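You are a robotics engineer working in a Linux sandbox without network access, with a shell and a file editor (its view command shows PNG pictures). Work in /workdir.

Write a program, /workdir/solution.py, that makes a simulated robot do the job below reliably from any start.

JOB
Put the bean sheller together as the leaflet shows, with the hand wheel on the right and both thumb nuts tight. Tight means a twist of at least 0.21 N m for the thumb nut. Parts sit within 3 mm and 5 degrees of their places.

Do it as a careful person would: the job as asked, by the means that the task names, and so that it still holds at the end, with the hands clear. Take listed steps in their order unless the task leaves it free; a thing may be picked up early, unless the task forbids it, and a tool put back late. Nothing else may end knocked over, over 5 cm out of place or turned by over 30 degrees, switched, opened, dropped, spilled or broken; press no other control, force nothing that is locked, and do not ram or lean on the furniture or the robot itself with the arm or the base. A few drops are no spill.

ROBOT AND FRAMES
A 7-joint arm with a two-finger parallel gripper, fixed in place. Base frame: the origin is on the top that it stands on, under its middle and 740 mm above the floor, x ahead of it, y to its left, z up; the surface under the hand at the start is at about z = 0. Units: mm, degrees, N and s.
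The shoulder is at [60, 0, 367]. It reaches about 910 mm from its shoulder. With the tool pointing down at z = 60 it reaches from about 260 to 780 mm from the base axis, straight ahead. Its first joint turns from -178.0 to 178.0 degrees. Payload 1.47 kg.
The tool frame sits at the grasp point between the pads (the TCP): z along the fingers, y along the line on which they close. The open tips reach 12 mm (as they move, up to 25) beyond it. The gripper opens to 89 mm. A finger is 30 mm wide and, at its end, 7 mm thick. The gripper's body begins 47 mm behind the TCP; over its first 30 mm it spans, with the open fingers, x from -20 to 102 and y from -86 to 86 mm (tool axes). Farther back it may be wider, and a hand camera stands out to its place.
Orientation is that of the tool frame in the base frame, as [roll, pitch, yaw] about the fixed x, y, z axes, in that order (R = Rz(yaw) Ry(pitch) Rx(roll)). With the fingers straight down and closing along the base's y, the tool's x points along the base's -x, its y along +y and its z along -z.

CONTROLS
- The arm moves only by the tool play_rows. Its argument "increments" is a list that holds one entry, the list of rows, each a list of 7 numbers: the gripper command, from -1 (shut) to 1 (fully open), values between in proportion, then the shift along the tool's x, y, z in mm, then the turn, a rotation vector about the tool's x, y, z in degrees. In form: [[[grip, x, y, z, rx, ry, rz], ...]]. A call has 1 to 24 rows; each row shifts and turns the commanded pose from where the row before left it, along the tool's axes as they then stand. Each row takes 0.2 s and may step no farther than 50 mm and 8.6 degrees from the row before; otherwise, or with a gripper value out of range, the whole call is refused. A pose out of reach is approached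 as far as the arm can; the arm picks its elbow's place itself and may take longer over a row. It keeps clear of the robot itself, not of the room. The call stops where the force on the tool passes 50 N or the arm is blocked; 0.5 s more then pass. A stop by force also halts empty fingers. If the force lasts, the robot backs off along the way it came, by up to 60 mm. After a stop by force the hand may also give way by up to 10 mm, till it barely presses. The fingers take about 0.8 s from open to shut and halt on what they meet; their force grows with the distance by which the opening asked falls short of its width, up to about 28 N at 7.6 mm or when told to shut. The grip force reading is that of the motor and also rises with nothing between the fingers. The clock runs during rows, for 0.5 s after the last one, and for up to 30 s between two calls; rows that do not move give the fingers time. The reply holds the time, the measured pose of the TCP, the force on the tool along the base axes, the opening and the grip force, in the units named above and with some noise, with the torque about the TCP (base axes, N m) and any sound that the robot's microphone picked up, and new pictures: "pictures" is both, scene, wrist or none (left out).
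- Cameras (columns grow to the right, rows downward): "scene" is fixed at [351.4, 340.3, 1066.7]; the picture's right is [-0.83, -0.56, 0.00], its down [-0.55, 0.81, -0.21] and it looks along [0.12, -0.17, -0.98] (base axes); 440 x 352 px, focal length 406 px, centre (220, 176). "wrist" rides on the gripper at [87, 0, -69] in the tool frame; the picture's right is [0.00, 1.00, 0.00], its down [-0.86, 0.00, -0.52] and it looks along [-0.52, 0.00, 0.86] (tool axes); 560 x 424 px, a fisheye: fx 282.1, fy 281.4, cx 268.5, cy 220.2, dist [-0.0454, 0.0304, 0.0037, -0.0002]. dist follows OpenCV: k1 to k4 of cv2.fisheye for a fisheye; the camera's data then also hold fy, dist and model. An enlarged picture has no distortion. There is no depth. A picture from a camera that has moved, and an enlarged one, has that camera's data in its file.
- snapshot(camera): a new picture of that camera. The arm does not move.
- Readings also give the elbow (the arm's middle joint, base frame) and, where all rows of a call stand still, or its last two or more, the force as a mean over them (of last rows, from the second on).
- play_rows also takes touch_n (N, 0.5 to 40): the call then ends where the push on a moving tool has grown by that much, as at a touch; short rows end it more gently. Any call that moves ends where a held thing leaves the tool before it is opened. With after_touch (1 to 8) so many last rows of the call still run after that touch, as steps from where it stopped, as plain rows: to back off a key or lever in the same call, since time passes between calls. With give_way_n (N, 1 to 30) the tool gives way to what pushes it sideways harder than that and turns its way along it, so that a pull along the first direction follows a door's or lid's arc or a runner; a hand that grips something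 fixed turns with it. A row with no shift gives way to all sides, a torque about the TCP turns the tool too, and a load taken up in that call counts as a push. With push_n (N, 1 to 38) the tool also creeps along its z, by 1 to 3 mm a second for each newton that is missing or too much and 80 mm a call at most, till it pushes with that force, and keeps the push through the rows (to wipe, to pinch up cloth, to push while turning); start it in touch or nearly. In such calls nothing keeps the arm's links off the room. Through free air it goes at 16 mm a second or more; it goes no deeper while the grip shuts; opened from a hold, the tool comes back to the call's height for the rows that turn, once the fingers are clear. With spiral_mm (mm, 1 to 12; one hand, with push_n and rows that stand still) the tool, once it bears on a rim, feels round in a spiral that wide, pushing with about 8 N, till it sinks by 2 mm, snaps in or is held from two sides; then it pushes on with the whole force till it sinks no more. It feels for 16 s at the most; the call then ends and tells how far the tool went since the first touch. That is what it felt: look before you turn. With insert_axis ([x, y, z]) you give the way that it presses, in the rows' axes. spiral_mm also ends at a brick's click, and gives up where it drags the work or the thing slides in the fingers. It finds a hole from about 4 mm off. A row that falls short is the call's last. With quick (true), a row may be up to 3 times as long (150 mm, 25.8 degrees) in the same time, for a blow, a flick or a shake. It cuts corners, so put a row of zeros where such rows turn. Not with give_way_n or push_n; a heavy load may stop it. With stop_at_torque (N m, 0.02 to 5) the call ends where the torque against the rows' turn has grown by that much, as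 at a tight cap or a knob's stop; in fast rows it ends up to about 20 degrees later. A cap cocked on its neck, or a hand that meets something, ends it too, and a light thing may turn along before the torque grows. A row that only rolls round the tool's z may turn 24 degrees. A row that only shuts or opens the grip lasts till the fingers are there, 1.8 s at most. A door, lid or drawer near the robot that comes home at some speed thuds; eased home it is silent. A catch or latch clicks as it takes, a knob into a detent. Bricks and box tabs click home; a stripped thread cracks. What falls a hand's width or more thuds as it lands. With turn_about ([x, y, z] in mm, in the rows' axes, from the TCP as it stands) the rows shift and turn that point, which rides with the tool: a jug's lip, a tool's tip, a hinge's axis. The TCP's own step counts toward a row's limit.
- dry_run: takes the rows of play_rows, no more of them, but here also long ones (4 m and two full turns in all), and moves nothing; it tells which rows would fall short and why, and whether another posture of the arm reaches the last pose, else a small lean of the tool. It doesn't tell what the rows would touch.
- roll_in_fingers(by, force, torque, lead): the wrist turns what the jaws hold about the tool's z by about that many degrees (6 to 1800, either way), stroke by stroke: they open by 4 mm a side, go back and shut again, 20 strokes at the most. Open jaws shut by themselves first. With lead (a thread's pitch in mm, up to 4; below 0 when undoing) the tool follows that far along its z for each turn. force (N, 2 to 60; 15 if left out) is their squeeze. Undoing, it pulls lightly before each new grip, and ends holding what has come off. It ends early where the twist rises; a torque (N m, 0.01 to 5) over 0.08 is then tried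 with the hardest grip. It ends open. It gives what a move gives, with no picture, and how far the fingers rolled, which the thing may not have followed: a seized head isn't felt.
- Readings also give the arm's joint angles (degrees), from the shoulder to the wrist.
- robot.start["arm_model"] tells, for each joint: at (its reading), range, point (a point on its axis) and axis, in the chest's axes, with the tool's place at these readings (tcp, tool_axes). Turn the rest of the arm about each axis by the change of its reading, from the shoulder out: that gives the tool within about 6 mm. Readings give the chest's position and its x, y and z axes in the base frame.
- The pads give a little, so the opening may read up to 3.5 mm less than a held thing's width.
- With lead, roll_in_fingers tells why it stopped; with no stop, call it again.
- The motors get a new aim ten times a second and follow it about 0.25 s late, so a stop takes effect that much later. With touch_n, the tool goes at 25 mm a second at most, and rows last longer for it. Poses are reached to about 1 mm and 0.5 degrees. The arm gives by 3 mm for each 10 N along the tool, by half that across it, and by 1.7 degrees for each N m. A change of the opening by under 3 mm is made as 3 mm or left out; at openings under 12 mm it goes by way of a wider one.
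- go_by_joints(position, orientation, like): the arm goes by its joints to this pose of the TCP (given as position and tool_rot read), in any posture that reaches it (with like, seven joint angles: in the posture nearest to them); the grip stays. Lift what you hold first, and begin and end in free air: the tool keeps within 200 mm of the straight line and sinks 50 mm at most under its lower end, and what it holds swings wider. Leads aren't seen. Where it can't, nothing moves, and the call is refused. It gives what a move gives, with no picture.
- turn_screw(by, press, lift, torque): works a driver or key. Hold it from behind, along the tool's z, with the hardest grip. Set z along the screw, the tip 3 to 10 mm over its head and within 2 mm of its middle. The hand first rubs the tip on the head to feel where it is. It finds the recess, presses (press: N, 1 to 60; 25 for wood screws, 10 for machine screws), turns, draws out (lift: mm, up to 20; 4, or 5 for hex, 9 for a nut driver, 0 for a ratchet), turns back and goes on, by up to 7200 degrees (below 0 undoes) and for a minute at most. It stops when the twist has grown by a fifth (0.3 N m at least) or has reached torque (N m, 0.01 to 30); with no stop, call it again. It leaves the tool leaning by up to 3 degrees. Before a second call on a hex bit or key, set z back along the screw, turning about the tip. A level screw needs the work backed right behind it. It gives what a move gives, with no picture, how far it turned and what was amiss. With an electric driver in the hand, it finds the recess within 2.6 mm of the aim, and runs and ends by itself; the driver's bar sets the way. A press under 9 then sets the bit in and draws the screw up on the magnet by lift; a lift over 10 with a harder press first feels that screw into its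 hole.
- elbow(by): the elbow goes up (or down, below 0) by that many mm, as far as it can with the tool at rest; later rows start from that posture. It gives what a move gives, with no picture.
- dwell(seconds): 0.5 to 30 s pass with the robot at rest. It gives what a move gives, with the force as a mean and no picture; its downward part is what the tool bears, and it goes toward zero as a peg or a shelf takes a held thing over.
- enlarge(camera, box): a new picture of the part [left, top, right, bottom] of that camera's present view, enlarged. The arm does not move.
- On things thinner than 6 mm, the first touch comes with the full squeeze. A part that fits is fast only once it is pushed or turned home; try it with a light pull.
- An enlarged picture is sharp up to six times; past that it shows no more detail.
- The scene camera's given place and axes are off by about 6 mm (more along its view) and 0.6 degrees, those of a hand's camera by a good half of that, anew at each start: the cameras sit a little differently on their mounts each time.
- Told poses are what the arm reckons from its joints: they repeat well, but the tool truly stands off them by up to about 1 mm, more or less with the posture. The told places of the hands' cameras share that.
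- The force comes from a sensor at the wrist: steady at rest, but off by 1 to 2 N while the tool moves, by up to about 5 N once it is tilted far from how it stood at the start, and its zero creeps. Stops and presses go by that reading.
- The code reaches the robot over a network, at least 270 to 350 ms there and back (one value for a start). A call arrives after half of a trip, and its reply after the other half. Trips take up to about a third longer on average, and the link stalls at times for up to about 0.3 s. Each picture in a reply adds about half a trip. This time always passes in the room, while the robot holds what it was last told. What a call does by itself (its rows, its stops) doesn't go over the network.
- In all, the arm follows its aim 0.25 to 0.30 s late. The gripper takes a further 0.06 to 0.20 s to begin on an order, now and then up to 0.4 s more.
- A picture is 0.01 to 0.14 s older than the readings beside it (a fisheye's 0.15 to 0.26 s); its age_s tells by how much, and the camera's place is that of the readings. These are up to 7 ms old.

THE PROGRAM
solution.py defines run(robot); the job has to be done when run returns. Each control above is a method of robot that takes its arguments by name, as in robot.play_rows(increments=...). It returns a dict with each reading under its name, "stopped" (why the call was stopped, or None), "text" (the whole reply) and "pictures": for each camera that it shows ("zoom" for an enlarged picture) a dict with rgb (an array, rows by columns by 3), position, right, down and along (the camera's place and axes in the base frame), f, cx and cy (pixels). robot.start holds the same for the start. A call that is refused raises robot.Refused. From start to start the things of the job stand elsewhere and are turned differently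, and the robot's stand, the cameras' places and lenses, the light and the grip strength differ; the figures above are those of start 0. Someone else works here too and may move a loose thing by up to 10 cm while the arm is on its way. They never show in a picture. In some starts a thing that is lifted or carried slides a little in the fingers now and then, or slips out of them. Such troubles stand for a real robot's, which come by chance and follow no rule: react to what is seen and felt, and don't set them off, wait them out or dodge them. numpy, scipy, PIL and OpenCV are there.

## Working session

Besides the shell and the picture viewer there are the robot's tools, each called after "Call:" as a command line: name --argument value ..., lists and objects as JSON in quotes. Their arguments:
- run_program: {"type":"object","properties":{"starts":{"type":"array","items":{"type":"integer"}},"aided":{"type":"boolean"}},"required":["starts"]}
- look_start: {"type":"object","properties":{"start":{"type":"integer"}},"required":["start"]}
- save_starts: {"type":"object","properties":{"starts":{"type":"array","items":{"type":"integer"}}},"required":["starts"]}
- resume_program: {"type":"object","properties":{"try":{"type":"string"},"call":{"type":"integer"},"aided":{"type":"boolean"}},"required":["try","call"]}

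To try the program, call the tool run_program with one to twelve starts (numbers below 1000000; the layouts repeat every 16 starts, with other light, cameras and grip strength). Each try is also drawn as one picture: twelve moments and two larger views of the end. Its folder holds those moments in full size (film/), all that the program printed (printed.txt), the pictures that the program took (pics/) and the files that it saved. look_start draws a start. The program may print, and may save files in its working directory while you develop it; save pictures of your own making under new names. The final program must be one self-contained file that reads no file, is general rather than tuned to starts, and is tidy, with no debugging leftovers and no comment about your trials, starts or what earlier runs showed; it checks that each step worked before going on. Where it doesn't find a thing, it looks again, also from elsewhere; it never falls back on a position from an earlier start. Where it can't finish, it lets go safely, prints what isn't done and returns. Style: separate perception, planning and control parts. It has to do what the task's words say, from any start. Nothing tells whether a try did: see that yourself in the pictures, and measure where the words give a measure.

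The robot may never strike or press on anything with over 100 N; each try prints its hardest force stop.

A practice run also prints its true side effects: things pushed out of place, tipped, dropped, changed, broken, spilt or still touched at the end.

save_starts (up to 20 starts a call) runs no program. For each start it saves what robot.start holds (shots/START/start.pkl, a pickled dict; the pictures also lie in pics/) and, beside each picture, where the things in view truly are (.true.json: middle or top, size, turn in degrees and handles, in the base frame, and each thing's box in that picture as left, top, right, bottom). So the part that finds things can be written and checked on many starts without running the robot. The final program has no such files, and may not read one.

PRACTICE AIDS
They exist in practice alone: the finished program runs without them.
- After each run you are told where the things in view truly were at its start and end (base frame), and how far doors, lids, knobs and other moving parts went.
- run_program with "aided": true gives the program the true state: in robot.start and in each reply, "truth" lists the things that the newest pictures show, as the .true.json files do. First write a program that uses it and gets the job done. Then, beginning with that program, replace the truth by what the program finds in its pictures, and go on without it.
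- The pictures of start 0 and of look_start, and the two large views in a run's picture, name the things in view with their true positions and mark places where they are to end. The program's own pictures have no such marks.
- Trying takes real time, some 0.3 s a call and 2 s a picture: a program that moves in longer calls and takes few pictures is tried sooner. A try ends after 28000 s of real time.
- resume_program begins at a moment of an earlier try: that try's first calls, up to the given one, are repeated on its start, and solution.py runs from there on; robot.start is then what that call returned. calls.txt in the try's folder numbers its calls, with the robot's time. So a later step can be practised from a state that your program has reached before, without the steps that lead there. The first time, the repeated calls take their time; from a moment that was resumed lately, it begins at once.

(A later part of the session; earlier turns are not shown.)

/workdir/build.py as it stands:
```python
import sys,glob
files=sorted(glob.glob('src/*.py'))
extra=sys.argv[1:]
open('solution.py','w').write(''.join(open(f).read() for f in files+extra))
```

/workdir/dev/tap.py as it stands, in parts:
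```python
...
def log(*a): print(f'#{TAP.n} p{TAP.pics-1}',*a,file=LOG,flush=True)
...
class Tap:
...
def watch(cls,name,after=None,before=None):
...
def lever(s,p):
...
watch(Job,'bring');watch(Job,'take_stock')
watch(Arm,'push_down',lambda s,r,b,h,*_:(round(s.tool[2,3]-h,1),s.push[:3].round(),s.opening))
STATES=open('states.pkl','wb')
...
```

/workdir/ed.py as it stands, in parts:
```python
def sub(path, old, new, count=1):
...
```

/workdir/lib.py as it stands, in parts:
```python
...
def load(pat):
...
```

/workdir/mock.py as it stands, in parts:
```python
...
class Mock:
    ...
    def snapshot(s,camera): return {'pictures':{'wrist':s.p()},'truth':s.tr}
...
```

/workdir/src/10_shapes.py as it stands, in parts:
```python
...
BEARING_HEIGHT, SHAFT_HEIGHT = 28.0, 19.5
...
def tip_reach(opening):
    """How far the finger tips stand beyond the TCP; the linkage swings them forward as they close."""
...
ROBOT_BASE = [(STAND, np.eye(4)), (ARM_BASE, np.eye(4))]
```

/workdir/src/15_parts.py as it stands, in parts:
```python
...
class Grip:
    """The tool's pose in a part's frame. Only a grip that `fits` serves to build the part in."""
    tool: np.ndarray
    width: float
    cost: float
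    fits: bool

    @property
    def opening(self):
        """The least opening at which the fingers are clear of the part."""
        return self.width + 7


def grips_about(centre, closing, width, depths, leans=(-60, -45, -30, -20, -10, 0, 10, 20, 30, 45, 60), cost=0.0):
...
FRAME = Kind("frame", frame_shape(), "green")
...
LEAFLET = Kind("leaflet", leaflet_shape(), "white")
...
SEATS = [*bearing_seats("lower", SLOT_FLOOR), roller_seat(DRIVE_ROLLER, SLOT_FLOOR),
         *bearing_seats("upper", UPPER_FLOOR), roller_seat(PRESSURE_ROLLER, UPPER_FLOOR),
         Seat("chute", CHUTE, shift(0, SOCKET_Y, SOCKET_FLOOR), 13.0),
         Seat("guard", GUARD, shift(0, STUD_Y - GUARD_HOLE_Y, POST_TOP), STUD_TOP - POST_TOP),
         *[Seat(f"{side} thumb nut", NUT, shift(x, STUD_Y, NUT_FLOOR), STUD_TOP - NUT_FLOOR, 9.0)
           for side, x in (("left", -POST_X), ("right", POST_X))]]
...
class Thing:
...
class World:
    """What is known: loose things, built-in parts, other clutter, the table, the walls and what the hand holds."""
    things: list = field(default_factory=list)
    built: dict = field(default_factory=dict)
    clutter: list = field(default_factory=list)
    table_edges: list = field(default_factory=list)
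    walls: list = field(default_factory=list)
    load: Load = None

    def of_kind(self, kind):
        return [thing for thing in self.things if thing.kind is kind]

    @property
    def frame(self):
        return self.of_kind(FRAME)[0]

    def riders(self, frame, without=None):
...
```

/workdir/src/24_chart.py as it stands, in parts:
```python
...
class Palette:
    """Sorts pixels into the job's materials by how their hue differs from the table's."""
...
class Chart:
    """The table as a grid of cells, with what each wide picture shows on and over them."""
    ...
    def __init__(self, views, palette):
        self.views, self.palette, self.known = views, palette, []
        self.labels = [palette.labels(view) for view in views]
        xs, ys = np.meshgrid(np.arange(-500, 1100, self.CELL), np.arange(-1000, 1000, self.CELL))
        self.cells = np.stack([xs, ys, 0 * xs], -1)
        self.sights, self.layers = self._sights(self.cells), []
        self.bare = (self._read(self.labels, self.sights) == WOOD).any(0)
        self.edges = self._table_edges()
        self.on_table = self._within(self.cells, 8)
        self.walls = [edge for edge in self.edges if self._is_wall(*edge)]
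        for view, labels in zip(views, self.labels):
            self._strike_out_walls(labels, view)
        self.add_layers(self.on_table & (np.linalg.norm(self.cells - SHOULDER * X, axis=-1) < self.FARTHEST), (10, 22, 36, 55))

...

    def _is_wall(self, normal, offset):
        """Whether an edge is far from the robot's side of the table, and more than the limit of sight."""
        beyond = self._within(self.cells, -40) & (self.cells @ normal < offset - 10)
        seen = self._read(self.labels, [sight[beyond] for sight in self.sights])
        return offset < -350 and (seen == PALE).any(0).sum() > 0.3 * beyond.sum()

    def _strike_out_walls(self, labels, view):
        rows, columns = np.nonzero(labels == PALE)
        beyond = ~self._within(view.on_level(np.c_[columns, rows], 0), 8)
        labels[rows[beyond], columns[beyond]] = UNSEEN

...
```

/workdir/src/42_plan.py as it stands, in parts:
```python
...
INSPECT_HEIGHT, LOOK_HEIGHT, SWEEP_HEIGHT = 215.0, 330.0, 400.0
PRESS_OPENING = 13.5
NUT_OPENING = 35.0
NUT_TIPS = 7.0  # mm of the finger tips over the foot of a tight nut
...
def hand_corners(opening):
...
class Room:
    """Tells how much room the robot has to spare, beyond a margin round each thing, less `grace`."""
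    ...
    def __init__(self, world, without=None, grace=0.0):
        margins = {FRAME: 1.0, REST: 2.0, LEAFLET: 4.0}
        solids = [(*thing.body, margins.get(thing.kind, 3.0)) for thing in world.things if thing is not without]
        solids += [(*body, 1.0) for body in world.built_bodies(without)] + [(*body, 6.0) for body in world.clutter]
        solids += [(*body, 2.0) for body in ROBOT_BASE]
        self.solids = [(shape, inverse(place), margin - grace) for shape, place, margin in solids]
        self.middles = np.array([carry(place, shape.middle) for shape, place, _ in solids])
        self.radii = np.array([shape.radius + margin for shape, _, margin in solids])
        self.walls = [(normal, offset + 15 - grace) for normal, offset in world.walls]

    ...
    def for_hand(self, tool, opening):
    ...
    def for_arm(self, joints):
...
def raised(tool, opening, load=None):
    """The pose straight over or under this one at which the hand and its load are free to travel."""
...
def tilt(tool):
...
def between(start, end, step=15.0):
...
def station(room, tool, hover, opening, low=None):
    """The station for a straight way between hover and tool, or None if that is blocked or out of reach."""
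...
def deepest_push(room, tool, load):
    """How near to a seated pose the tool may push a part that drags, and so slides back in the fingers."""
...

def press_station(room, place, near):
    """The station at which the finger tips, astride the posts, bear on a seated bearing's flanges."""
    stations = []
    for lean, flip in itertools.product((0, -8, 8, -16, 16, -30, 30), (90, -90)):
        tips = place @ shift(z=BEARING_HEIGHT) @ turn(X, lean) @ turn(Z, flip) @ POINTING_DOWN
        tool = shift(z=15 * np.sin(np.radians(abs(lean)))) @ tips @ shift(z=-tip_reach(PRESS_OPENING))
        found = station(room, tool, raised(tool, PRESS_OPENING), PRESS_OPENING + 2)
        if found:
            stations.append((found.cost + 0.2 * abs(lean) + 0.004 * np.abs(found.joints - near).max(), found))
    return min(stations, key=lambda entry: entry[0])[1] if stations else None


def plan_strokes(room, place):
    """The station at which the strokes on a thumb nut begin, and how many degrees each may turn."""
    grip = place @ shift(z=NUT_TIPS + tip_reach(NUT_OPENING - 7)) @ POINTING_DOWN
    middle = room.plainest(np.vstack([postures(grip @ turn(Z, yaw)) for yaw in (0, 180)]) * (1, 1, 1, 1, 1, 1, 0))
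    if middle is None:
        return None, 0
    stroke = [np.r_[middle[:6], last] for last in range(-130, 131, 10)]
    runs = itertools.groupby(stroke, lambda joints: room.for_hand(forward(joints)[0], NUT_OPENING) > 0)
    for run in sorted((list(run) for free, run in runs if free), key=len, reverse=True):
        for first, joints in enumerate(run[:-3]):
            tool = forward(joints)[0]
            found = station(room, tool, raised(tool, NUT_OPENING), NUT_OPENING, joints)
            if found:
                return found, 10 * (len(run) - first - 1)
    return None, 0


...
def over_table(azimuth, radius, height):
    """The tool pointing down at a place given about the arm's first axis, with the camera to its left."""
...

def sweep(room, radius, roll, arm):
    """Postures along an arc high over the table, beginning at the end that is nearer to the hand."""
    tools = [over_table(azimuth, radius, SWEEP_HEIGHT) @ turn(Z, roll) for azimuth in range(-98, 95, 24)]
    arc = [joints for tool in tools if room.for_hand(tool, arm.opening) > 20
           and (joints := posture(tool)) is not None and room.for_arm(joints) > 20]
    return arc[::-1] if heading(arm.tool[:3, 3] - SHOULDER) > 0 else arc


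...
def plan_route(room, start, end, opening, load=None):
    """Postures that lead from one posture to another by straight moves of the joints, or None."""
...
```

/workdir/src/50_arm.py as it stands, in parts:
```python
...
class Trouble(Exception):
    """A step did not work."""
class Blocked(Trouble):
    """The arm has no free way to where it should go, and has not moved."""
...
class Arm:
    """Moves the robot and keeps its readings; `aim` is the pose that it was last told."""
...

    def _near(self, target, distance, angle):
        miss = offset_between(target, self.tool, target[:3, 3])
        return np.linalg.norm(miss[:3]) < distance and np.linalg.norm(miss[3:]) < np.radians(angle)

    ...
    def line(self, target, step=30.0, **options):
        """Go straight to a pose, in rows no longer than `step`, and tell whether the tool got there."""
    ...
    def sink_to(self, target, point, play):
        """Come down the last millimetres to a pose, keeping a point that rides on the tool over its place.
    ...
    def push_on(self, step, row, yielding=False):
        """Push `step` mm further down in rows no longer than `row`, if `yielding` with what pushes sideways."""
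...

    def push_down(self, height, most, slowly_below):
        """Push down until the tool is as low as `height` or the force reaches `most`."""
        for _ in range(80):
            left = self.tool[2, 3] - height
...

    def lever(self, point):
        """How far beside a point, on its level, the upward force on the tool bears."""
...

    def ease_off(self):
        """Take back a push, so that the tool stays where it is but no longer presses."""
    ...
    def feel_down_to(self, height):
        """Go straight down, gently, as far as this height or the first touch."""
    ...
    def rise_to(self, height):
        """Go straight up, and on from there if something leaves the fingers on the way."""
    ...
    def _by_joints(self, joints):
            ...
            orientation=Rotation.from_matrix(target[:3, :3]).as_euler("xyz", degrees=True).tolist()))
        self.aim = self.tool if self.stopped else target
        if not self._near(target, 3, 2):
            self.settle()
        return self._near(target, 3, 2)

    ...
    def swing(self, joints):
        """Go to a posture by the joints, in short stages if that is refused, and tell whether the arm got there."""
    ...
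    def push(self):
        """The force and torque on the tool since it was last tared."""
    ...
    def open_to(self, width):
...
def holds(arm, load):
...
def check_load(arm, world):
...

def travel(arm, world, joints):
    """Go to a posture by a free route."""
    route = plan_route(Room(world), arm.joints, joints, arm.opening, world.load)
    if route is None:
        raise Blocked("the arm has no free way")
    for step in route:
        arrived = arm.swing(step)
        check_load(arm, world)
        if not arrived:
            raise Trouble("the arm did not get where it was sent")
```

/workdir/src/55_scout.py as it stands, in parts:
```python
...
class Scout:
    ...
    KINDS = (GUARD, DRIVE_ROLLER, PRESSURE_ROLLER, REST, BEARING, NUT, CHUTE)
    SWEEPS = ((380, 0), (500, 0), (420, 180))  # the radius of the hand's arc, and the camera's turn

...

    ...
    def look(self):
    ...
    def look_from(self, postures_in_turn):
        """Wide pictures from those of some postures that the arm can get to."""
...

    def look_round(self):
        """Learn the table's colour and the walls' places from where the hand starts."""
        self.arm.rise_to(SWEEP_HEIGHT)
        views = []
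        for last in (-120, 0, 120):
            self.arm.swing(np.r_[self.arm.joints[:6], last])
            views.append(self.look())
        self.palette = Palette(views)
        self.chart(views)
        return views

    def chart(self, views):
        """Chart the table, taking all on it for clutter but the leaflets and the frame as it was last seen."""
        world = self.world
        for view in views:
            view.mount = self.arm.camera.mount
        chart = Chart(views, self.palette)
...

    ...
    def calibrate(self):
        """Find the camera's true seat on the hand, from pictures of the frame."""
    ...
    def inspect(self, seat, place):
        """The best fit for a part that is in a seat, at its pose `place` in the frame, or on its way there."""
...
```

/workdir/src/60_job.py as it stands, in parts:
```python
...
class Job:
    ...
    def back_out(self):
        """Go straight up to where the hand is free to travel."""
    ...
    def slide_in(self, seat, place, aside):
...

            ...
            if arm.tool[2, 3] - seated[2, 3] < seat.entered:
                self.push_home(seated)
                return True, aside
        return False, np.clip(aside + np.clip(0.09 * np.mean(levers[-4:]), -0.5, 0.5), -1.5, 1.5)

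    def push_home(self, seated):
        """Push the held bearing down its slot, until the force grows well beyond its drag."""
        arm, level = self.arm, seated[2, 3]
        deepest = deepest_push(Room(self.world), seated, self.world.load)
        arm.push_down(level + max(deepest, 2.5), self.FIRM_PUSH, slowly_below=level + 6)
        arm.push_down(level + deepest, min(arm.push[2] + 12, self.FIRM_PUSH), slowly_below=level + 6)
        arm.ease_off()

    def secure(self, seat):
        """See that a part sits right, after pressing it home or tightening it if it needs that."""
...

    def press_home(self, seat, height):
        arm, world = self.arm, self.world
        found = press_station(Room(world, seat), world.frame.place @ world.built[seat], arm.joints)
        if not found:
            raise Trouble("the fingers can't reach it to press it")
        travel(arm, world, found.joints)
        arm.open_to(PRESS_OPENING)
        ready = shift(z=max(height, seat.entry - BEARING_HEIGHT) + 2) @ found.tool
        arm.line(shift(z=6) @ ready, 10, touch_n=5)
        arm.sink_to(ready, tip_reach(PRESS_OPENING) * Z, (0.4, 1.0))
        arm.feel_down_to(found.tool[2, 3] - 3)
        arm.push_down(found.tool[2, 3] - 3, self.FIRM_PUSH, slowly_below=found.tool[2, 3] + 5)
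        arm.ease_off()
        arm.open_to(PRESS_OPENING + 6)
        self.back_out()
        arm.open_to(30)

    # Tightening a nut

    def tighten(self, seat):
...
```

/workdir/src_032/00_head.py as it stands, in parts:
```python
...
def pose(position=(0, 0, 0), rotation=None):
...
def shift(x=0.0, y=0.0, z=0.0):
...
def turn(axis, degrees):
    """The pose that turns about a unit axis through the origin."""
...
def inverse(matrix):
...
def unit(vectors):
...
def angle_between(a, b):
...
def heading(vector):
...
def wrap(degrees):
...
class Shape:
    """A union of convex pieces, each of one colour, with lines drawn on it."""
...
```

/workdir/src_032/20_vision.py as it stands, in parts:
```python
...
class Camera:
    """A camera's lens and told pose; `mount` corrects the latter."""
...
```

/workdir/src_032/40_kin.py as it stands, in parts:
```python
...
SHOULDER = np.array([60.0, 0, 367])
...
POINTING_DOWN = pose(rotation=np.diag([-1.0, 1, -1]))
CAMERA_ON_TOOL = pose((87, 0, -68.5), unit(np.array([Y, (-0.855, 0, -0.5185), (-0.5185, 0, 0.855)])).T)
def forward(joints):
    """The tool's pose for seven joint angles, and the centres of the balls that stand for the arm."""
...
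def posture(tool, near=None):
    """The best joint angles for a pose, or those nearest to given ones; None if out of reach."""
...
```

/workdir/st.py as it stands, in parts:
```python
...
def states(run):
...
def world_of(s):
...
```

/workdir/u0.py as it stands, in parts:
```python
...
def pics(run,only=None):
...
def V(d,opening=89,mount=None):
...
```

```bash
cd /workdir && cat > u5.py <<'EOF'
from u0 import *
seen={}
for d in sorted(glob.glob('runs/*_start*'))+sorted(glob.glob('shots/*')):
    f=d+'/pics/000_wrist.json'
    if not os.path.exists(f) or '038_' in d: continue
    n=int(d.split('start')[-1].split('/')[-1]);j=json.load(open(f));j['rgb']=np.zeros((424,560,3));T=Camera(j).told@inverse(CAMERA_ON_TOOL)
    if n not in seen and T[2,3]>200: seen[n]=T
for L in range(16):
    print(L,' | '.join(f"{n}: {T[0,3]:.0f},{T[1,3]:.0f},{T[2,3]:.0f} y{heading(T[:3,0]):.0f}" for n,T in sorted(seen.items()) if n%16==L)[:230])
EOF
python3 u5.py; for r in runs/03[45]_*; do echo -n "$(basename $r) $(( $(basename $r | sed 's/.*start//') % 16 )) "; grep -m1 -o "walls.*" $r/log.txt; done
```

```text
0 0: 325,-231,324 y180 | 16: 459,-61,312 y180 | 96: 491,28,252 y180 | 112: 335,-237,303 y180 | 128: 366,332,318 y-180 | 160: 444,130,330 y-180 | 176: 326,375,280 y180 | 192: 481,68,252 y-180 | 208: 380,360,290 y-180 | 224: 501,-184,
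1 1: 294,436,314 y-180 | 17: 531,63,259 y180 | 33: 400,352,355 y-180 | 97: 440,303,341 y180 | 113: 247,432,329 y180 | 129: 486,222,258 y180 | 145: 420,138,356 y-180 | 177: 149,504,301 y-180 | 193: 231,273,305 y-180 | 209: 498,-15,24
2 2: 492,-194,270 y-180 | 98: 448,-125,333 y-180 | 114: 442,-141,300 y180 | 130: 455,-88,351 y-180 | 178: 178,336,290 y180 | 210: 459,65,308 y180 | 226: 450,-113,353 y-180
3 3: 529,-0,341 y-180 | 99: 225,-285,313 y180 | 115: 525,-53,248 y180 | 131: 450,110,328 y-180 | 163: 367,136,326 y180 | 179: 486,-221,282 y-180 | 211: 422,-317,299 y180 | 227: 344,-405,306 y180
4 4: 263,328,319 y180 | 100: 278,314,293 y180 | 116: 472,249,268 y180 | 132: 495,201,270 y-180 | 148: 434,-14,324 y-180 | 180: 461,23,327 y-180 | 212: 461,47,261 y180
5 5: 447,-161,335 y180 | 101: 289,-313,268 y180 | 117: 444,128,289 y-180 | 133: 415,-280,267 y-180 | 149: 451,-108,348 y-180 | 165: 461,-49,265 y180 | 181: 462,-30,269 y180 | 213: 369,-316,296 y180
6 6: 286,-278,332 y-180 | 102: 469,-194,331 y-180 | 118: 404,201,336 y180 | 134: 426,170,320 y180 | 150: 223,-351,248 y180 | 182: 385,-336,282 y-180 | 214: 460,-48,350 y-180
7 7: 458,71,311 y180 | 103: 400,-232,338 y180 | 151: 398,-237,348 y180 | 167: 436,82,300 y-180 | 183: 439,-228,324 y-180 | 215: 487,196,276 y180
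8 8: 461,39,277 y-180 | 24: 385,291,262 y-180 | 104: 333,146,324 y-180 | 120: 454,89,315 y-180 | 136: 399,338,264 y-180 | 152: 225,388,338 y-180 | 184: 404,349,342 y180 | 200: 324,341,254 y180 | 216: 439,103,318 y-180
9 9: 452,286,291 y-180 | 105: 449,-111,302 y-180 | 121: 464,-2,297 y180 | 137: 318,-223,265 y180 | 185: 440,-187,348 y180 | 201: 298,281,263 y-180 | 217: 521,-119,253 y-180
10 10: 307,352,263 y180 | 106: 521,22,312 y-180 | 154: 533,46,252 y180 | 170: 460,270,353 y180 | 186: 447,-197,298 y-180 | 202: 488,27,252 y180 | 218: 451,286,291 y180
11 11: 306,-254,356 y180 | 107: 496,-2,340 y180 | 123: 442,-200,285 y180 | 155: 418,-199,327 y180 | 187: 274,-427,287 y-180 | 203: 250,-350,248 y180 | 219: 377,104,351 y180
12 12: 417,334,348 y-180 | 108: 257,288,341 y-180 | 124: 511,-157,268 y-180 | 140: 442,-140,315 y-180 | 188: 463,22,260 y-180 | 204: 456,-82,286 y-180 | 220: 455,-91,273 y-180
13 13: 178,433,273 y-180 | 109: 280,258,276 y-180 | 141: 149,390,308 y-180 | 173: 454,89,341 y180 | 189: 53,420,252 y-180 | 205: 455,85,356 y-180 | 221: 528,81,259 y-180
14 14: 283,351,291 y-180 | 110: 385,125,291 y-180 | 126: 216,313,265 y-180 | 142: 125,343,349 y-180 | 158: 426,141,291 y-180 | 190: 456,78,309 y-180 | 206: 316,398,331 y-180 | 222: 461,-37,303 y-180
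15 15: 395,242,348 y180 | 111: 367,354,284 y-180 | 159: 322,307,346 y-180 | 191: 120,338,280 y180 | 207: 441,271,288 y-180 | 223: 455,280,311 y180
034_start200 8 walls [(-180, -686), (-90, -780)]
034_start201 9 walls [(135, -682), (-135, -730)]
034_start202 10 walls [(135, -632), (-135, -979)]
034_start203 11 walls [(135, -682), (-135, -733)]
034_start204 12 walls [(180, -688), (-90, -732)]
034_start206 14 walls [(-179, -688), (-89, -831)]
034_start207 15 walls [(-180, -687), (-90, -783)]
034_start209 1 walls [(-179, -634), (-89, -783)]
035_start205 13 walls [(-180, -684), (-90, -732)]
035_start208 0 walls [(135, -682), (-135, -1032)]
035_start210 2 walls [(-180, -683), (-90, -682)]
035_start211 3 walls [(180, -684), (-90, -436)]
035_start212 4 walls [(135, -682), (-135, -1032)]
035_start213 5 walls [(135, -682), (-135, -830)]
035_start214 6 walls [(180, -684), (-90, -436)]
035_start215 7 walls [(135, -634), (-135, -981)]
```

```bash
cd /workdir && cat ed.py; cat dev/truth.py; cat st.py; nproc; free -g
```

```text
def sub(path, old, new, count=1):
    s=open(path).read()
    assert old in s,(path,old[:60])
    open(path,'w').write(s.replace(old,new,count))
def between(path,start,end,new):
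    s=open(path).read();i=s.index(start);j=s.index(end,i) if end else len(s)
    open(path,'w').write(s[:i]+new+s[j:])


def thing_of(t):
    k=KN[t['name']];c=t['centre']
    if k is DRIVE_ROLLER: T=PT(t,36)@shift(-8) if c[2]>33 else PT(t)@k.lying(k.resting[0])
    elif k is PRESSURE_ROLLER: T=PT(t,c[2])
    else:
        if t['tilt']>5 or t['foot_top_z'][0]>2: return None
        T=PT(t)
    return Thing(k,T)
def survey(s,needed):
    a,w=s.arm,s.world;tr={};first=not w.things;TAP.tag='survey'
    if first: a.rise_to(400)
    for az in range(-98,71,24):
        q=posture(over_table(az,330,400))
        if first: a.swing(q)
        else: travel(a,w,q)
        a.look()
        for t in TAP.truth:
            if t['name'] in KN: tr[(t['name'],tuple(np.round(np.array(t['centre'])/8)))]=t
    F=[thing_of(t) for t in tr.values() if t['name']=='sheller frame'][-1];things=[]
    for t in tr.values():
        k=KN[t['name']];c=np.array(t['centre'])
        if any(seat.kind is k and np.linalg.norm(c-carry(F.place@pl,k.shape.middle))<12 for seat,pl in w.built.items()): continue
        if w.load and t['foot_top_z'][0]>200: continue
        th=thing_of(t)
        if th is None:
            log('ODD',t)
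            for q in lookouts(Room(w),c,a.opening)[:3]: travel(a,w,q);a.look();a.look_closely(c[None],k.shape.radius+15)
        else:
            if not first and not any(o.kind is k and np.linalg.norm(o.middle-th.middle)<5 for o in w.things): log('MOVED',t)
            things.append(th)
    w.things=things
    if first:
        L=w.of_kind(LEAFLET)[0].place
        for nrm,p in((-L[:3,1],carry(L,(0,105,0))),(L[:3,0],carry(L,(-560,0,0)))): w.walls.append((nrm,nrm@p))
        w.table_edges=w.walls+[(L[:3,1],L[:3,1]@carry(L,(0,-690,0)))]
        s.calibrate()
Scout.survey=survey;Job.ATTEMPTS=4
from lib import *
KINDS={k.name:k for k in (FRAME,REST,LEAFLET,BEARING,DRIVE_ROLLER,PRESSURE_ROLLER,CHUTE,GUARD,NUT)}
def states(run):
    if run<'029': return pickle.load(open(f'/workdir/states/{run}.pkl','rb'))
    f=open(f'/workdir/runs/{run}/states.pkl','rb');out=[]
    while True:
        try: out.append(pickle.load(f))
        except (EOFError,pickle.UnpicklingError): return out
def world_of(s):
    w=World();w.things=[Thing(KINDS[n],p) for n,p in s['things']];w.built={SEATS[i]:p for i,p in s['built']}
    w.clutter=[(Shape([('grey',box(*zip(a,b)))]),np.eye(4)) for a,b in s['clutter']];w.table_edges=s['edges'];w.walls=s['walls']
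    if s['load']: k=KINDS[s['load'][0]];w.load=Load(k,s['load'][1],k.grips[min(s['load'][2],len(k.grips)-1)])
    return w
def view(p,mount): return View(p,mount,[(hand_shape(round(p['opening'])),p['tool'])])
def six(a,b,axes=np.eye(3),pivot=None):
    d=offset_between(a,b,a[:3,3] if pivot is None else pivot);return np.r_[d[:3]@axes,np.degrees(d[3:]@axes)].round(1)
def fitim(im,w=500,h=400):
    k=min(w/im.shape[1],h/im.shape[0]);return cv2.resize(im,None,fx=k,fy=k,interpolation=cv2.INTER_AREA)
def text(im,t): cv2.putText(im,t,(5,18),0,.5,(255,0,0),2);return im
2
               total        used        free      shared  buff/cache   available
Mem:               3           0           3           0           0           3
Swap:              0           0           0
```

```bash
cd /workdir && cp -r src src_036 && cat > ch1.py <<'EOF'
from ed import *
# walls
sub('src/24_chart.py','''        self.walls = [edge for edge in self.edges if self._is_wall(*edge)]
''','''        self.walls = [edge for edge in self.edges if edge[1] < -200]  # all that the robot's stand is clear of may be one
''')
between('src/24_chart.py','    def _is_wall(self','    def _strike_out_walls','')
between('src/55_scout.py','    def look_round(self):','    def chart(self, views):','''    def look_round(self):
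        """Learn the table's colour and the walls' places, from near the hand's start and then from straight ahead."""
        arm, views, turns = self.arm, [], (-120, 0, 120)
        arm.rise_to(SWEEP_HEIGHT)
        arm.line(drawn_in(arm.aim))
        for last in turns:
            arm.swing(np.r_[arm.joints[:6], last])
            views.append(self.look())
        self.palette = Palette(views)
        self.chart(views)
        ahead = posture(over_table(0, SWEEP_RADIUS, SWEEP_HEIGHT))
        views += self.look_from(np.r_[ahead[:6], last] for last in turns[::-1])
        self.chart(views)
        return views

''')
sub('src/55_scout.py','SWEEPS = ((380, 0), (500, 0), (420, 180))','SWEEPS = ((SWEEP_RADIUS, 0), (500, 0), (420, 180))')
sub('src/42_plan.py','''PRESS_OPENING = 13.5
''','''SWEEP_RADIUS = 380.0
ASTRIDE = 13.5  # the opening at which the finger tips pass on both sides of the frame's posts
''')
sub('src/42_plan.py','''def sweep(room, radius, roll, arm):''','''def drawn_in(tool):
    """A pose moved towards the arm's first axis until it is no farther from it than the sweep's arc."""
    outward = (tool[:3, 3] - SHOULDER) * (1, 1, 0)
    return pose(-unit(outward) * max(np.linalg.norm(outward) - SWEEP_RADIUS, 0)) @ tool


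def sweep(room, radius, roll, arm):''')
# bumps
sub('src/15_parts.py','''    """What is known: loose things, built-in parts, other clutter, the table, the walls and what the hand holds."""''',
'''    """What is known: loose things, built-in parts, other clutter, the table, the walls, where the hand has
    bumped into something, and what it holds."""''')
sub('src/15_parts.py','''    walls: list = field(default_factory=list)
''','''    walls: list = field(default_factory=list)
    bumps: list = field(default_factory=list)
''')
sub('src/42_plan.py','''        solids += [(*body, 2.0) for body in ROBOT_BASE]
''','''        solids += [(*body, 2.0) for body in ROBOT_BASE] + [(*body, 20.0) for body in world.bumps]
''')
between('src/50_arm.py','def travel(arm, world, joints):',None,'''def travel(arm, world, joints):
    """Go to a posture by a free route. After a bump, go back and keep away from there from then on."""
    route = plan_route(Room(world), arm.joints, joints, arm.opening, world.load)
    if route is None:
        raise Blocked("the arm has no free way")
    for came_from, step in zip([arm.joints, *route], route):
        arrived = arm.swing(step)
        if arm.bumped:
            world.bumps.append((Shape([("black", hand_corners(round(arm.opening)))]), arm.tool))
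            arm.swing(came_from)
        check_load(arm, world)
        if not arrived:
            raise Trouble("the arm did not get where it was sent")
''')
sub('src/50_arm.py','''    def _near(self, target, distance, angle):''','''    @property
    def bumped(self):
        """Whether the last move ended because the force passed the robot's limit."""
        return "passed its limit" in (self.stopped or "")

    def _near(self, target, distance, angle):''')
sub('src/50_arm.py','''        self.aim = self.tool if self.stopped else target
        if not self._near(target, 3, 2):
''','''        self.aim = self.tool if self.stopped else target
        if not self.stopped and not self._near(target, 3, 2):
''')
# pushing
between('src/50_arm.py','    def push_down(self, height, most, slowly_below):','    def lever(self, point):','''    def push_down(self, level, lowest, most):
        """Push a part down to a stop that is expected at `level`, no lower than `lowest` and with `most` N at most.

        The stop is reached where the force outgrows the drag that the part had while it still moved.
        """
        drag = 0.0
        for _ in range(80):
            height, force = self.tool[2, 3], self.push[2]
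            if height < lowest + 0.4 or force >= most or height < level + 2 and force > drag + 5:
                break
            step = np.clip(min((most + 3 - force) * self.GIVE, height - max(level, lowest) + 0.5), 1.5, 4)
            if not self.push_on(step, 0.5 if height < level + 6 else 2, yielding=True):
                break
            if height - self.tool[2, 3] > step / 2:
                drag = self.push[2]
        self.ease_off()

''')
between('src/60_job.py','    def push_home(self, seated):','    def secure(self, seat):','')
sub('src/60_job.py','''                self.push_home(seated)
''','''                deepest = deepest_push(Room(self.world), seated, self.world.load)
                arm.push_down(seated[2, 3], seated[2, 3] + deepest, self.FIRM_PUSH)
''')
between('src/60_job.py','    def press_home(self, seat, height):','    # Tightening a nut','''    def press_home(self, seat, height):
        """Press a bearing that stands `height` mm high down its slot with the finger tips."""
        arm, world = self.arm, self.world
        found, opening = press_station(Room(world, seat), world.frame.place @ world.built[seat], arm.joints)
        if not found:
            raise Trouble("the fingers can't reach it to press it")
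        travel(arm, world, found.joints)
        arm.open_to(opening)
        level, ready = found.tool[2, 3], shift(z=max(height, seat.entry - BEARING_HEIGHT) + 2) @ found.tool
        arm.line(shift(z=6) @ ready, 10, touch_n=5)
        arm.sink_to(ready, tip_reach(opening) * Z, (0.4, 1.0))
        arm.feel_down_to(level)
        arm.push_down(level, level - 1, self.FIRM_PUSH)
        if opening:
            arm.open_to(opening + 6)
        self.back_out()
        arm.open_to(30)

''')
between('src/42_plan.py','def press_station(room, place, near):','def plan_strokes(room, place):','''def press_station(room, place, near):
    """The station at which the finger tips bear on a seated bearing, and their opening; None if there is none.

    Shut fingers stand firmest, and lie askew over its notch. Deep in the slot they must be astride the posts.
    """
    for opening, yaws, leans in ((0, (18, -18, 162, -162), (0,)), (ASTRIDE, (90, -90), (0, -8, 8, -16, 16, -30, 30))):
        stations = []
        for lean, yaw in itertools.product(leans, yaws):
            tips = place @ shift(z=BEARING_HEIGHT) @ turn(X, lean) @ turn(Z, yaw) @ POINTING_DOWN
            tool = shift(z=15 * np.sin(np.radians(abs(lean)))) @ tips @ shift(z=-tip_reach(opening))
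            if found := station(room, tool, raised(tool, opening), opening):
                stations.append((found.cost + 0.2 * abs(lean) + 0.004 * np.abs(found.joints - near).max(), found))
        if stations:
            return min(stations, key=lambda entry: entry[0])[1], opening
    return None, 0


''')
EOF
python3 ch1.py && grep -n "PRESS_OPENING" src/*.py dev/tap.py; cat > u6.py <<'EOF'
# press stations and edges for all logged runs
from w1 import *
import os
for d in sorted(glob.glob('runs/03[245]_*')):
    run=os.path.basename(d);out=[]
    st=[s for s in states(run) if s[0]=='inspect' and s[1][0] in (0,1,3,4)]
    for k in (0,1,3,4):
        s=next((s for s in st if s[1][0]==k),None)
        if s is None: continue
        w=world_of(s[3]);seat=SEATS[k]
        if seat not in w.built: continue
        f,o=press_station(Room(w,seat),w.frame.place@w.built[seat],s[3]['joints'])
        out.append(f"{k}:"+(f"w{o} sp{f.spare:.1f} y{wrap(heading(f.tool[:3,1])-heading(w.frame.place[:3,1])):.0f} t{tilt(f.tool):.0f}" if f else 'NONE'))
    print(run,' | '.join(out),' edges',[[round(o) for n,o in s[3]['edges']] for s in states(run) if s[0]=='survey'],flush=True)
EOF
timeout 550 python3 u6.py; grep -h "STOP go_by\|STOP.*blocked" runs/0*/log.txt | cut -c1-200 | sed 's/^#[0-9]* p[0-9]* *//' | cut -c1-120 | sort | uniq -c | sort -rn | head
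```

```text
032_start182 0:w13.5 sp1.0 y90 t0 | 1:w13.5 sp1.1 y90 t0 | 3:w0 sp1.4 y18 t0 | 4:w0 sp1.4 y18 t0  edges [[-1000, -691, -438, -122]]
032_start183 0:w13.5 sp1.1 y-90 t0 | 3:w0 sp1.4 y-162 t0 | 4:w0 sp1.4 y-162 t0  edges [[-777, -635, -980, -169], [-779, -633, -981, -169]]
032_start184 0:w13.5 sp1.0 y-90 t0 | 1:w13.5 sp1.1 y-90 t0 | 3:w0 sp1.4 y-162 t0 | 4:w0 sp1.4 y-162 t0  edges [[-122, -1003, -825, -786], [-121, -1003, -686, -786]]
032_start185 1:w13.5 sp1.1 y90 t0 | 3:w0 sp1.4 y18 t0 | 4:w0 sp1.4 y18 t0  edges [[-789, -687, -733, -124], [-788, -683, -732, -124]]
032_start186 0:w13.5 sp1.1 y90 t0 | 1:w13.5 sp1.0 y90 t0 | 3:w0 sp1.4 y162 t0 | 4:w0 sp1.4 y162 t0  edges [[-775, -636, -987, -173]]
032_start187 0:w13.5 sp1.0 y-90 t0 | 1:w13.5 sp1.1 y-90 t0 | 3:w0 sp1.4 y-18 t0  edges [[-962, -687, -738, -124], [-792, -684, -735, -124]]
032_start188 0:w13.5 sp1.0 y-90 t0 | 1:w13.5 sp1.1 y-90 t0 | 3:w0 sp1.4 y-18 t0 | 4:w0 sp1.4 y18 t0  edges [[-1000, -696, -736, -120], [-1000, -688, -732, -120], [-1000, -688, -732, -116]]
032_start189 0:w13.5 sp1.0 y-90 t0 | 1:w13.5 sp1.1 y-90 t0 | 3:w0 sp1.4 y18 t0 | 4:w0 sp1.4 y-18 t0  edges [[-116, -1000, -688, -736]]
034_start200 0:w13.5 sp1.1 y-90 t0 | 1:w13.5 sp1.0 y-90 t0 | 3:w0 sp1.4 y-162 t0 | 4:w0 sp1.4 y-162 t0  edges [[-121, -1001, -686, -780], [-120, -1000, -684, -780]]
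034_start201 0:w13.5 sp1.1 y90 t0 | 1:w13.5 sp1.0 y90 t0 | 3:w0 sp1.4 y18 t0 | 4:w0 sp1.4 y18 t0  edges [[-597, -682, -730, -119], [-597, -682, -727, -119], [-597, -682, -727, -119]]
034_start202 0:w13.5 sp1.0 y90 t0 | 1:w13.5 sp1.1 y90 t0 | 3:w0 sp1.4 y162 t0  edges [[-563, -632, -979, -169], [-565, -631, -978, -170]]
034_start203 0:w13.5 sp1.1 y-90 t0 | 1:w13.5 sp1.1 y-90 t0 | 4:w0 sp1.4 y-18 t0  edges [[-904, -682, -733, -123], [-590, -682, -730, -120], [-591, -682, -731, -121], [-595, -682, -730, -120]]
034_start204 0:w13.5 sp1.1 y-90 t0 | 1:w13.5 sp1.1 y-90 t0 | 3:w0 sp1.4 y-18 t0 | 4:w0 sp1.4 y18 t0  edges [[-124, -1000, -688, -732], [-116, -1000, -684, -728]]
034_start206 0:w13.5 sp1.0 y-90 t0  edges [[-120, -1001, -688, -831], [-1000, -688, -832, -120], [-118, -1000, -687, -830], [-118, -1000, -685, -830], [-1000, -688, -832, -120], [-1000, -688, -832, -120], [-121, -1004, -688, -831], [-1000, -688, -832, -120], [-1000, -688, -836, -120], [-1000, -688, -832, -120]]
034_start207 0:w13.5 sp1.1 y90 t0 | 1:w13.5 sp1.1 y90 t0 | 3:w0 sp1.4 y162 t0 | 4:w0 sp1.4 y162 t0  edges [[-122, -1001, -687, -783]]
034_start209 0:w13.5 sp1.0 y-90 t0 | 1:w13.5 sp1.1 y-90 t0 | 3:w0 sp1.4 y-18 t0 | 4:w0 sp1.4 y-18 t0  edges [[-167, -1000, -634, -783]]
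035_start205 0:w13.5 sp1.0 y-90 t0 | 1:w13.5 sp1.1 y-90 t0 | 3:w0 sp1.4 y18 t0 | 4:w0 sp1.4 y-18 t0  edges [[-121, -1000, -684, -732]]
035_start208 0:w13.5 sp1.0 y-90 t0 | 3:w0 sp1.4 y-162 t0 | 4:w0 sp1.4 y-162 t0  edges [[-557, -682, -1032, -123], [-557, -681, -1030, -120]]
035_start210 0:w13.5 sp1.0 y-90 t0 | 1:w13.5 sp1.1 y-90 t0 | 3:w0 sp1.4 y-18 t0 | 4:w0 sp1.4 y-18 t0  edges [[-121, -1000, -683, -682]]
035_start211 0:w13.5 sp1.0 y-90 t0 | 3:w0 sp1.4 y-162 t0 | 4:w0 sp1.4 y-162 t0  edges [[-124, -1000, -684, -436], [-1000, -680, -432, -116], [-116, -1000, -680, -432]]
035_start212 1:w13.5 sp1.1 y-90 t0 | 4:w0 sp1.4 y-18 t0  edges [[-566, -682, -1032, -122], [-566, -682, -1032, -122], [-563, -682, -1032, -122], [-566, -682, -1032, -122], [-566, -682, -1032, -122], [-566, -682, -1032, -122], [-563, -682, -1033, -123], [-566, -682, -1032, -122], [-563, -682, -1032, -122]]
035_start213 0:w13.5 sp1.0 y90 t16 | 1:w13.5 sp1.1 y90 t0 | 4:w0 sp1.4 y162 t0  edges [[-786, -682, -830, -123], [-572, -680, -827, -123]]
035_start214 0:w13.5 sp1.0 y90 t0 | 1:w13.5 sp1.1 y90 t0 | 3:w0 sp1.4 y18 t0  edges [[-120, -1000, -684, -436], [-121, -1000, -682, -435], [-120, -1000, -682, -435]]
035_start215 0:w13.5 sp1.0 y-90 t0 | 1:w13.5 sp1.1 y-90 t0 | 3:w0 sp1.4 y-162 t0 | 4:w0 sp1.4 y-162 t0  edges [[-574, -634, -981, -170], [-574, -631, -979, -170]]
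      1 STOP play_rows stopped in row 6: the arm was blocked (arm near the robot's body); the commanded pose is now the measured
      1 STOP go_by_joints the held thing left the tool; the commanded pose is now the measured one [4.3, -7.1, -0.3] [581.7, 236
      1 STOP go_by_joints the held thing left the tool; the commanded pose is now the measured one [1.1, -0.3, 0.0] [414.6, 248.
      1 STOP go_by_joints the held thing left the tool; the commanded pose is now the measured one [0.9, 2.3, -0.3] [425.3, -115
      1 STOP go_by_joints the held thing left the tool; the commanded pose is now the measured one [0.8, -1.2, -1.0] [334.2, 271
      1 STOP go_by_joints the held thing left the tool; the commanded pose is now the measured one [0.3, 1.3, -0.4] [390.0, -193
      1 STOP go_by_joints the held thing left the tool; the commanded pose is now the measured one [0.2, 1.2, -0.6] [376.5, -143
      1 STOP go_by_joints the held thing left the tool; the commanded pose is now the measured one [0.1, -0.5, -0.3] [496.6, 190
      1 STOP go_by_joints the held thing left the tool; the commanded pose is now the measured one [-1.4, -0.5, -2.0] [80.5, 422
      1 STOP go_by_joints the held thing left the tool; the commanded pose is now the measured one [-0.9, -0.1, -1.8] [397.8, 80
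```

```bash
cd /workdir && cat > u7.py <<'EOF'
from u0 import *
for d in sorted(glob.glob('runs/03[24567]_*')):
    run=os.path.basename(d);P_=[p for p in pics(run,lambda n:0<n<52) if p['cam']=='wrist'];vs=[V(p) for p in P_[:12]]
    pal=Palette(vs[:3]);c3=Chart(vs[:3],pal);c=Chart(vs,pal);w=World();w.walls=c3.walls
    rows=[]
    for n,o in c.walls:
        m=[(n3,o3) for n3,o3 in c3.edges if n3@n>.9]
        rows.append(f"{heading(n):.0f}:{o:.0f}/"+(f"{m[0][1]:.0f}({angle_between(n,m[0][0]):.0f})" if m else 'none'))
    ahead=posture(over_table(0,SWEEP_RADIUS,SWEEP_HEIGHT));R=Room(w)
    print(run,len(vs),' '.join(rows),'ahead',[round(min(R.for_hand(forward(q)[0],89),R.for_arm(q))) for q in (np.r_[ahead[:6],l] for l in(120,0,-120))],flush=True)
EOF
timeout 570 python3 u7.py
```

```text
032_start182 10 90:-1000/-1000(0) 180:-679/-680(0) -90:-429/-424(0) ahead [25, 25, 25]
032_start183 12 46:-744/-766(4) 136:-635/-640(4) -134:-961/-915(4) ahead [25, 25, 25]
032_start184 12 90:-1000/-536(0) 180:-685/-684(0) -90:-785/-784(0) ahead [25, 25, 25]
032_start185 12 45:-714/-710(0) 135:-677/-676(0) -135:-724/-718(0) ahead [25, 25, 25]
032_start186 12 45:-744/-738(4) 135:-636/-640(4) -135:-981/-939(4) ahead [25, 25, 25]
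032_start187 12 45:-847/-847(0) 135:-683/-682(0) -135:-730/-730(0) ahead [25, 25, 25]
032_start188 12 90:-1000/-856(0) 180:-692/-684(0) -90:-736/-732(0) ahead [25, 25, 25]
032_start189 12 90:-1000/-152(1) 180:-692/-683(1) -90:-744/-739(1) ahead [25, 25, 25]
034_start200 12 90:-1000/-536(0) 180:-684/-680(0) -90:-780/-780(0) ahead [25, 25, 25]
034_start201 12 45:-597/-57(1) 135:-682/-670(1) -135:-730/-733(1) ahead [25, 25, 25]
034_start202 12 45:-562/-472(0) 135:-631/-631(0) -135:-981/-981(0) ahead [25, 25, 25]
034_start203 12 45:-904/-807(0) 135:-683/-685(0) -135:-735/-736(0) ahead [25, 25, 25]
034_start204 12 90:-1000/-872(0) 180:-688/-680(0) -90:-732/-728(0) ahead [25, 25, 25]
034_start206 12 91:-1001/-461(0) -179:-685/-685(0) -89:-827/-824(0) ahead [25, 25, 25]
034_start207 12 91:-1002/-612(1) -179:-696/-688(1) -89:-786/-784(1) ahead [25, 25, 25]
034_start209 12 90:-1000/-648(4) 180:-632/-620(4) -90:-776/-729(4) ahead [25, 25, 25]
035_start205 12 90:-1000/-775(0) 180:-680/-675(0) -90:-728/-715(0) ahead [25, 25, 25]
035_start208 12 45:-563/-125(0) 135:-687/-685(0) -135:-1038/-1035(0) ahead [25, 25, 25]
035_start210 12 90:-1000/-818(0) -180:-682/-682(0) -90:-676/-670(0) ahead [25, 25, 25]
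035_start211 10 90:-1000/-1000(0) 180:-676/-676(0) -90:-428/-412(0) ahead [25, 25, 25]
035_start212 12 45:-563/-272(0) 135:-687/-682(0) -135:-1038/-1038(0) ahead [25, 25, 25]
035_start213 12 45:-780/-779(0) 135:-683/-682(0) -135:-834/-831(0) ahead [25, 25, 25]
035_start214 10 90:-1000/-883(1) 180:-680/-677(1) -90:-436/-436(1) ahead [25, 25, 25]
035_start215 12 45:-565/-305(0) 135:-627/-628(0) -135:-977/-979(0) ahead [25, 25, 25]
036_start216 12 90:-1000/-676(0) 180:-680/-680(0) -90:-776/-776(0) ahead [25, 25, 25]
036_start217 12 45:-598/-552(0) 135:-683/-682(0) -135:-727/-727(0) ahead [25, 25, 25]
036_start218 12 45:-563/-183(0) 135:-636/-636(0) -135:-983/-983(0) ahead [25, 25, 25]
036_start219 12 45:-585/-286(0) 135:-679/-676(0) -135:-727/-727(0) ahead [25, 25, 25]
036_start220 12 90:-942/-924(0) 180:-685/-681(0) -90:-732/-733(0) ahead [25, 25, 25]
036_start221 12 90:-1000/-804(1) -180:-690/-685(1) -90:-724/-703(1) ahead [25, 25, 25]
037_start222 12 90:-1000/-876(0) 180:-684/-684(0) -90:-836/-836(0) ahead [25, 25, 25]
037_start223 12 90:-1000/-604(0) 180:-684/-684(0) -90:-784/-780(0) ahead [25, 25, 25]
037_start224 12 45:-791/-655(0) 135:-687/-687(0) -135:-1036/-1036(0) ahead [25, 25, 25]
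037_start225 12 90:-1000/-816(0) 180:-630/-628(0) -90:-769/-760(0) ahead [25, 25, 25]
037_start226 12 90:-1000/-906(0) 180:-684/-681(0) -90:-681/-669(0) ahead [25, 25, 25]
037_start227 11 90:-1000/-1000(0) 180:-676/-676(0) -90:-432/-420(0) ahead [25, 25, 25]
```

```bash
cd /workdir && python3 - <<'EOF'
from ed import *
sub('dev/tap.py',"watch(Arm,'push_down',lambda s,r,b,h,*_:(round(s.tool[2,3]-h,1),s.push[:3].round(),s.opening))",
"""PUSH=[]
_push_on=Arm.push_on
def push_on(s,step,*a,**k):
    r=_push_on(s,step,*a,**k);PUSH.append((s.tool[2,3],s.push[2],np.hypot(*s.push[:2]),s.opening));return r
Arm.push_on=push_on
watch(Arm,'push_down',lambda s,r,b,h,*_:(' '.join(f'{z-h:.1f}:{f:.0f}({a:.0f})' for z,f,a,w in PUSH[-7:]),'w',sorted({round(p[3]) for p in PUSH})),lambda *a:PUSH.clear())""")
EOF
cat > dev/e9.py <<'EOF'


def run(robot):
    global TAP
    robot.start['pictures']=robot.snapshot(camera='wrist')['pictures']
    TAP=Tap(robot);job=Job(TAP);arm,w=job.arm,job.world
    try:
        arm.command=round(2*13.5/88.8-1,2)
        w.things=[Thing(FRAME,shift(316,-117)@turn(Z,-142)),Thing(LEAFLET,shift(530,-292)@turn(Z,-135))]
        for s in SEATS[:5]: w.built[s]=s.place
        arm.open_to(20);job.back_out();arm.open_to(30)
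        job.scout.calibrate()
        for i in range(6):
            for seat in SEATS[3:5]:
                found,h=job.inspect(seat);job.press_home(seat,max(h,0)+2*(i%3))
        for seat in SEATS[3:5]: job.inspect(seat)
    except Exception: log(traceback.format_exc()[-1500:])
    log('END')
EOF
python3 build.py dev/tap.py dev/e9.py
```

```text
(no output)
```

Call:
resume_program --try "036_start219" --call 480

```text
start 219: the program ran to its end; ended at 1070 s after 255 calls; force stops 1, the hardest at 120 N; side effects: none; picture: runs/039_start219/film.png
truly, at the start (base frame, mm): sheller frame middle [316.0, -117.0, 63.0], turned -142.0 degrees; roller bearing middle [620.0, 33.0, 14.0], turned -177.0 degrees; roller bearing middle [246.0, -9.0, 14.0], turned 15.0 degrees; roller bearing middle [238.0, 127.0, 14.0], turned -165.0 degrees; roller bearing middle [518.0, -37.0, 14.0], turned -159.0 degrees; drive roller middle [90.0, -204.0, 36.0], turned -124.0 degrees; pressure roller middle [154.0, -237.0, 36.0], turned -124.0 degrees; feed chute middle [474.0, 123.0, 37.0], turned 115.0 degrees; finger guard middle [698.0, 117.0, 18.0], turned -129.0 degrees; thumb nut middle [176.0, -360.0, 9.0], turned 177.0 degrees; thumb nut middle [135.0, -426.0, 9.0], turned -176.0 degrees
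truly, at the end (base frame, mm): sheller frame middle [316.0, -117.0, 63.0], turned -142.0 degrees; roller bearing middle [275.0, -162.0, 58.0], turned 38.0 degrees; roller bearing middle [275.0, -162.0, 86.0], turned 38.0 degrees; roller bearing middle [369.0, -88.0, 86.0], turned 38.0 degrees; roller bearing middle [369.0, -88.0, 58.0], turned -142.0 degrees; drive roller middle [315.0, -131.0, 63.0], turned -142.0 degrees; pressure roller middle [154.0, -237.0, 36.0], turned -124.0 degrees; feed chute middle [474.0, 123.0, 37.0], turned 115.0 degrees; finger guard middle [698.0, 117.0, 18.0], turned -129.0 degrees; thumb nut middle [176.0, -360.0, 9.0], turned 177.0 degrees; thumb nut middle [135.0, -426.0, 9.0], turned -176.0 degrees; sheller leaflet middle [530.0, -292.0, 133.0], turned -135.0 degrees; roller rest middle [124.0, -217.0, 20.0], turned -124.0 degrees
```

```bash
cd /workdir; cp final_036.py solution.py; grep -vE "measure|SWING" runs/039_start219/log.txt | cut -c1-200
```

```text
#12 p2   calibrate [-1.3 -0.7 -4.1 -0.1 -0.2 -0.1]
#16 p4   inspect [-0.2  0.4  0.5  0.1  0.2  0.4] 0.9 []
#27 p4   sink_to [ 0.  -0.4 -1.7] 8
#30 p4   push_down -1.2:0(0) w [0]
#32 p4   press_home
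#36 p6   inspect [0.5 0.5 0.1 0.2 0.5 0. ] 0.93 []
#46 p6   sink_to [-0.3 -0.2  0.2] 7
#49 p6   push_down -0.7:3(1) w [0]
#51 p6   press_home
#55 p8   inspect [-0.3  0.5  0.3  0.2  0.2  0.3] 0.9 []
#65 p8   sink_to [-0.1  0.4  0. ] 7
#68 p8   push_down -1.1:0(0) w [0]
#70 p8   press_home
#74 p10   inspect [0.3 0.4 0.  0.1 0.3 0. ] 0.93 []
#84 p10   sink_to [-0.4 -0.2 -0.2] 7
#87 p10   push_down -0.8:2(1) w [0]
#89 p10   press_home
#93 p12   inspect [-0.2  0.4  0.3  0.1  0.2  0.4] 0.9 []
#103 p12   sink_to [-0.3 -0.3  0.6] 7
#106 p12   push_down -0.8:0(1) w [0]
#108 p12   press_home
#112 p14   inspect [ 0.5  0.5  0.4  0.2  0.3 -0. ] 0.94 []
#127 p14   sink_to [ 0.4 -0.7  0.3] 12
#130 p14   push_down -0.8:2(1) w [0]
#132 p14   press_home
#136 p16   inspect [-0.3  0.5  0.2  0.1  0.2  0.3] 0.91 []
#146 p16   sink_to [ 0.3  1.  -0.2] 7
#149 p16   push_down -1.1:-0(0) w [0]
#151 p16   press_home
#155 p18   inspect [0.5 0.5 0.1 0.2 0.2 0. ] 0.93 []
#165 p18   sink_to [ 0.4 -0.6 -0.6] 7
#168 p18   push_down -0.7:2(1) w [0]
#170 p18   press_home
#174 p20   inspect [-0.2  0.4  0.4  0.1  0.2  0.3] 0.9 []
#184 p20   sink_to [-0.5  1.  -0.7] 7
#187 p20   push_down -1.0:-0(0) w [0]
#189 p20   press_home
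#193 p22   inspect [ 0.4  0.4  0.3  0.1  0.1 -0. ] 0.93 []
#203 p22   sink_to [ 0.3  0.8 -0.4] 7
#206 p22   push_down -0.9:2(0) w [0]
#208 p22   press_home
#212 p24   inspect [-0.3  0.4 -0.1  0.2  0.1  0.3] 0.91 []
#222 p24   sink_to [-0.1 -0.1  0.4] 7
#225 p24   push_down -1.5:1(0) w [0]
#227 p24   press_home
#231 p26   inspect [ 0.5  0.4  0.2  0.1  0.1 -0. ] 0.93 []
#241 p26   sink_to [ 0.2 -0.4  0.5] 7
#244 p26   push_down -0.7:3(1) w [0]
#246 p26   press_home
#250 p28   inspect [-0.2  0.4  0.4  0.1  0.2  0.3] 0.9 []
#254 p30   inspect [ 0.4  0.3  0.3  0.1  0.  -0. ] 0.93 []
#254 p30 END
```

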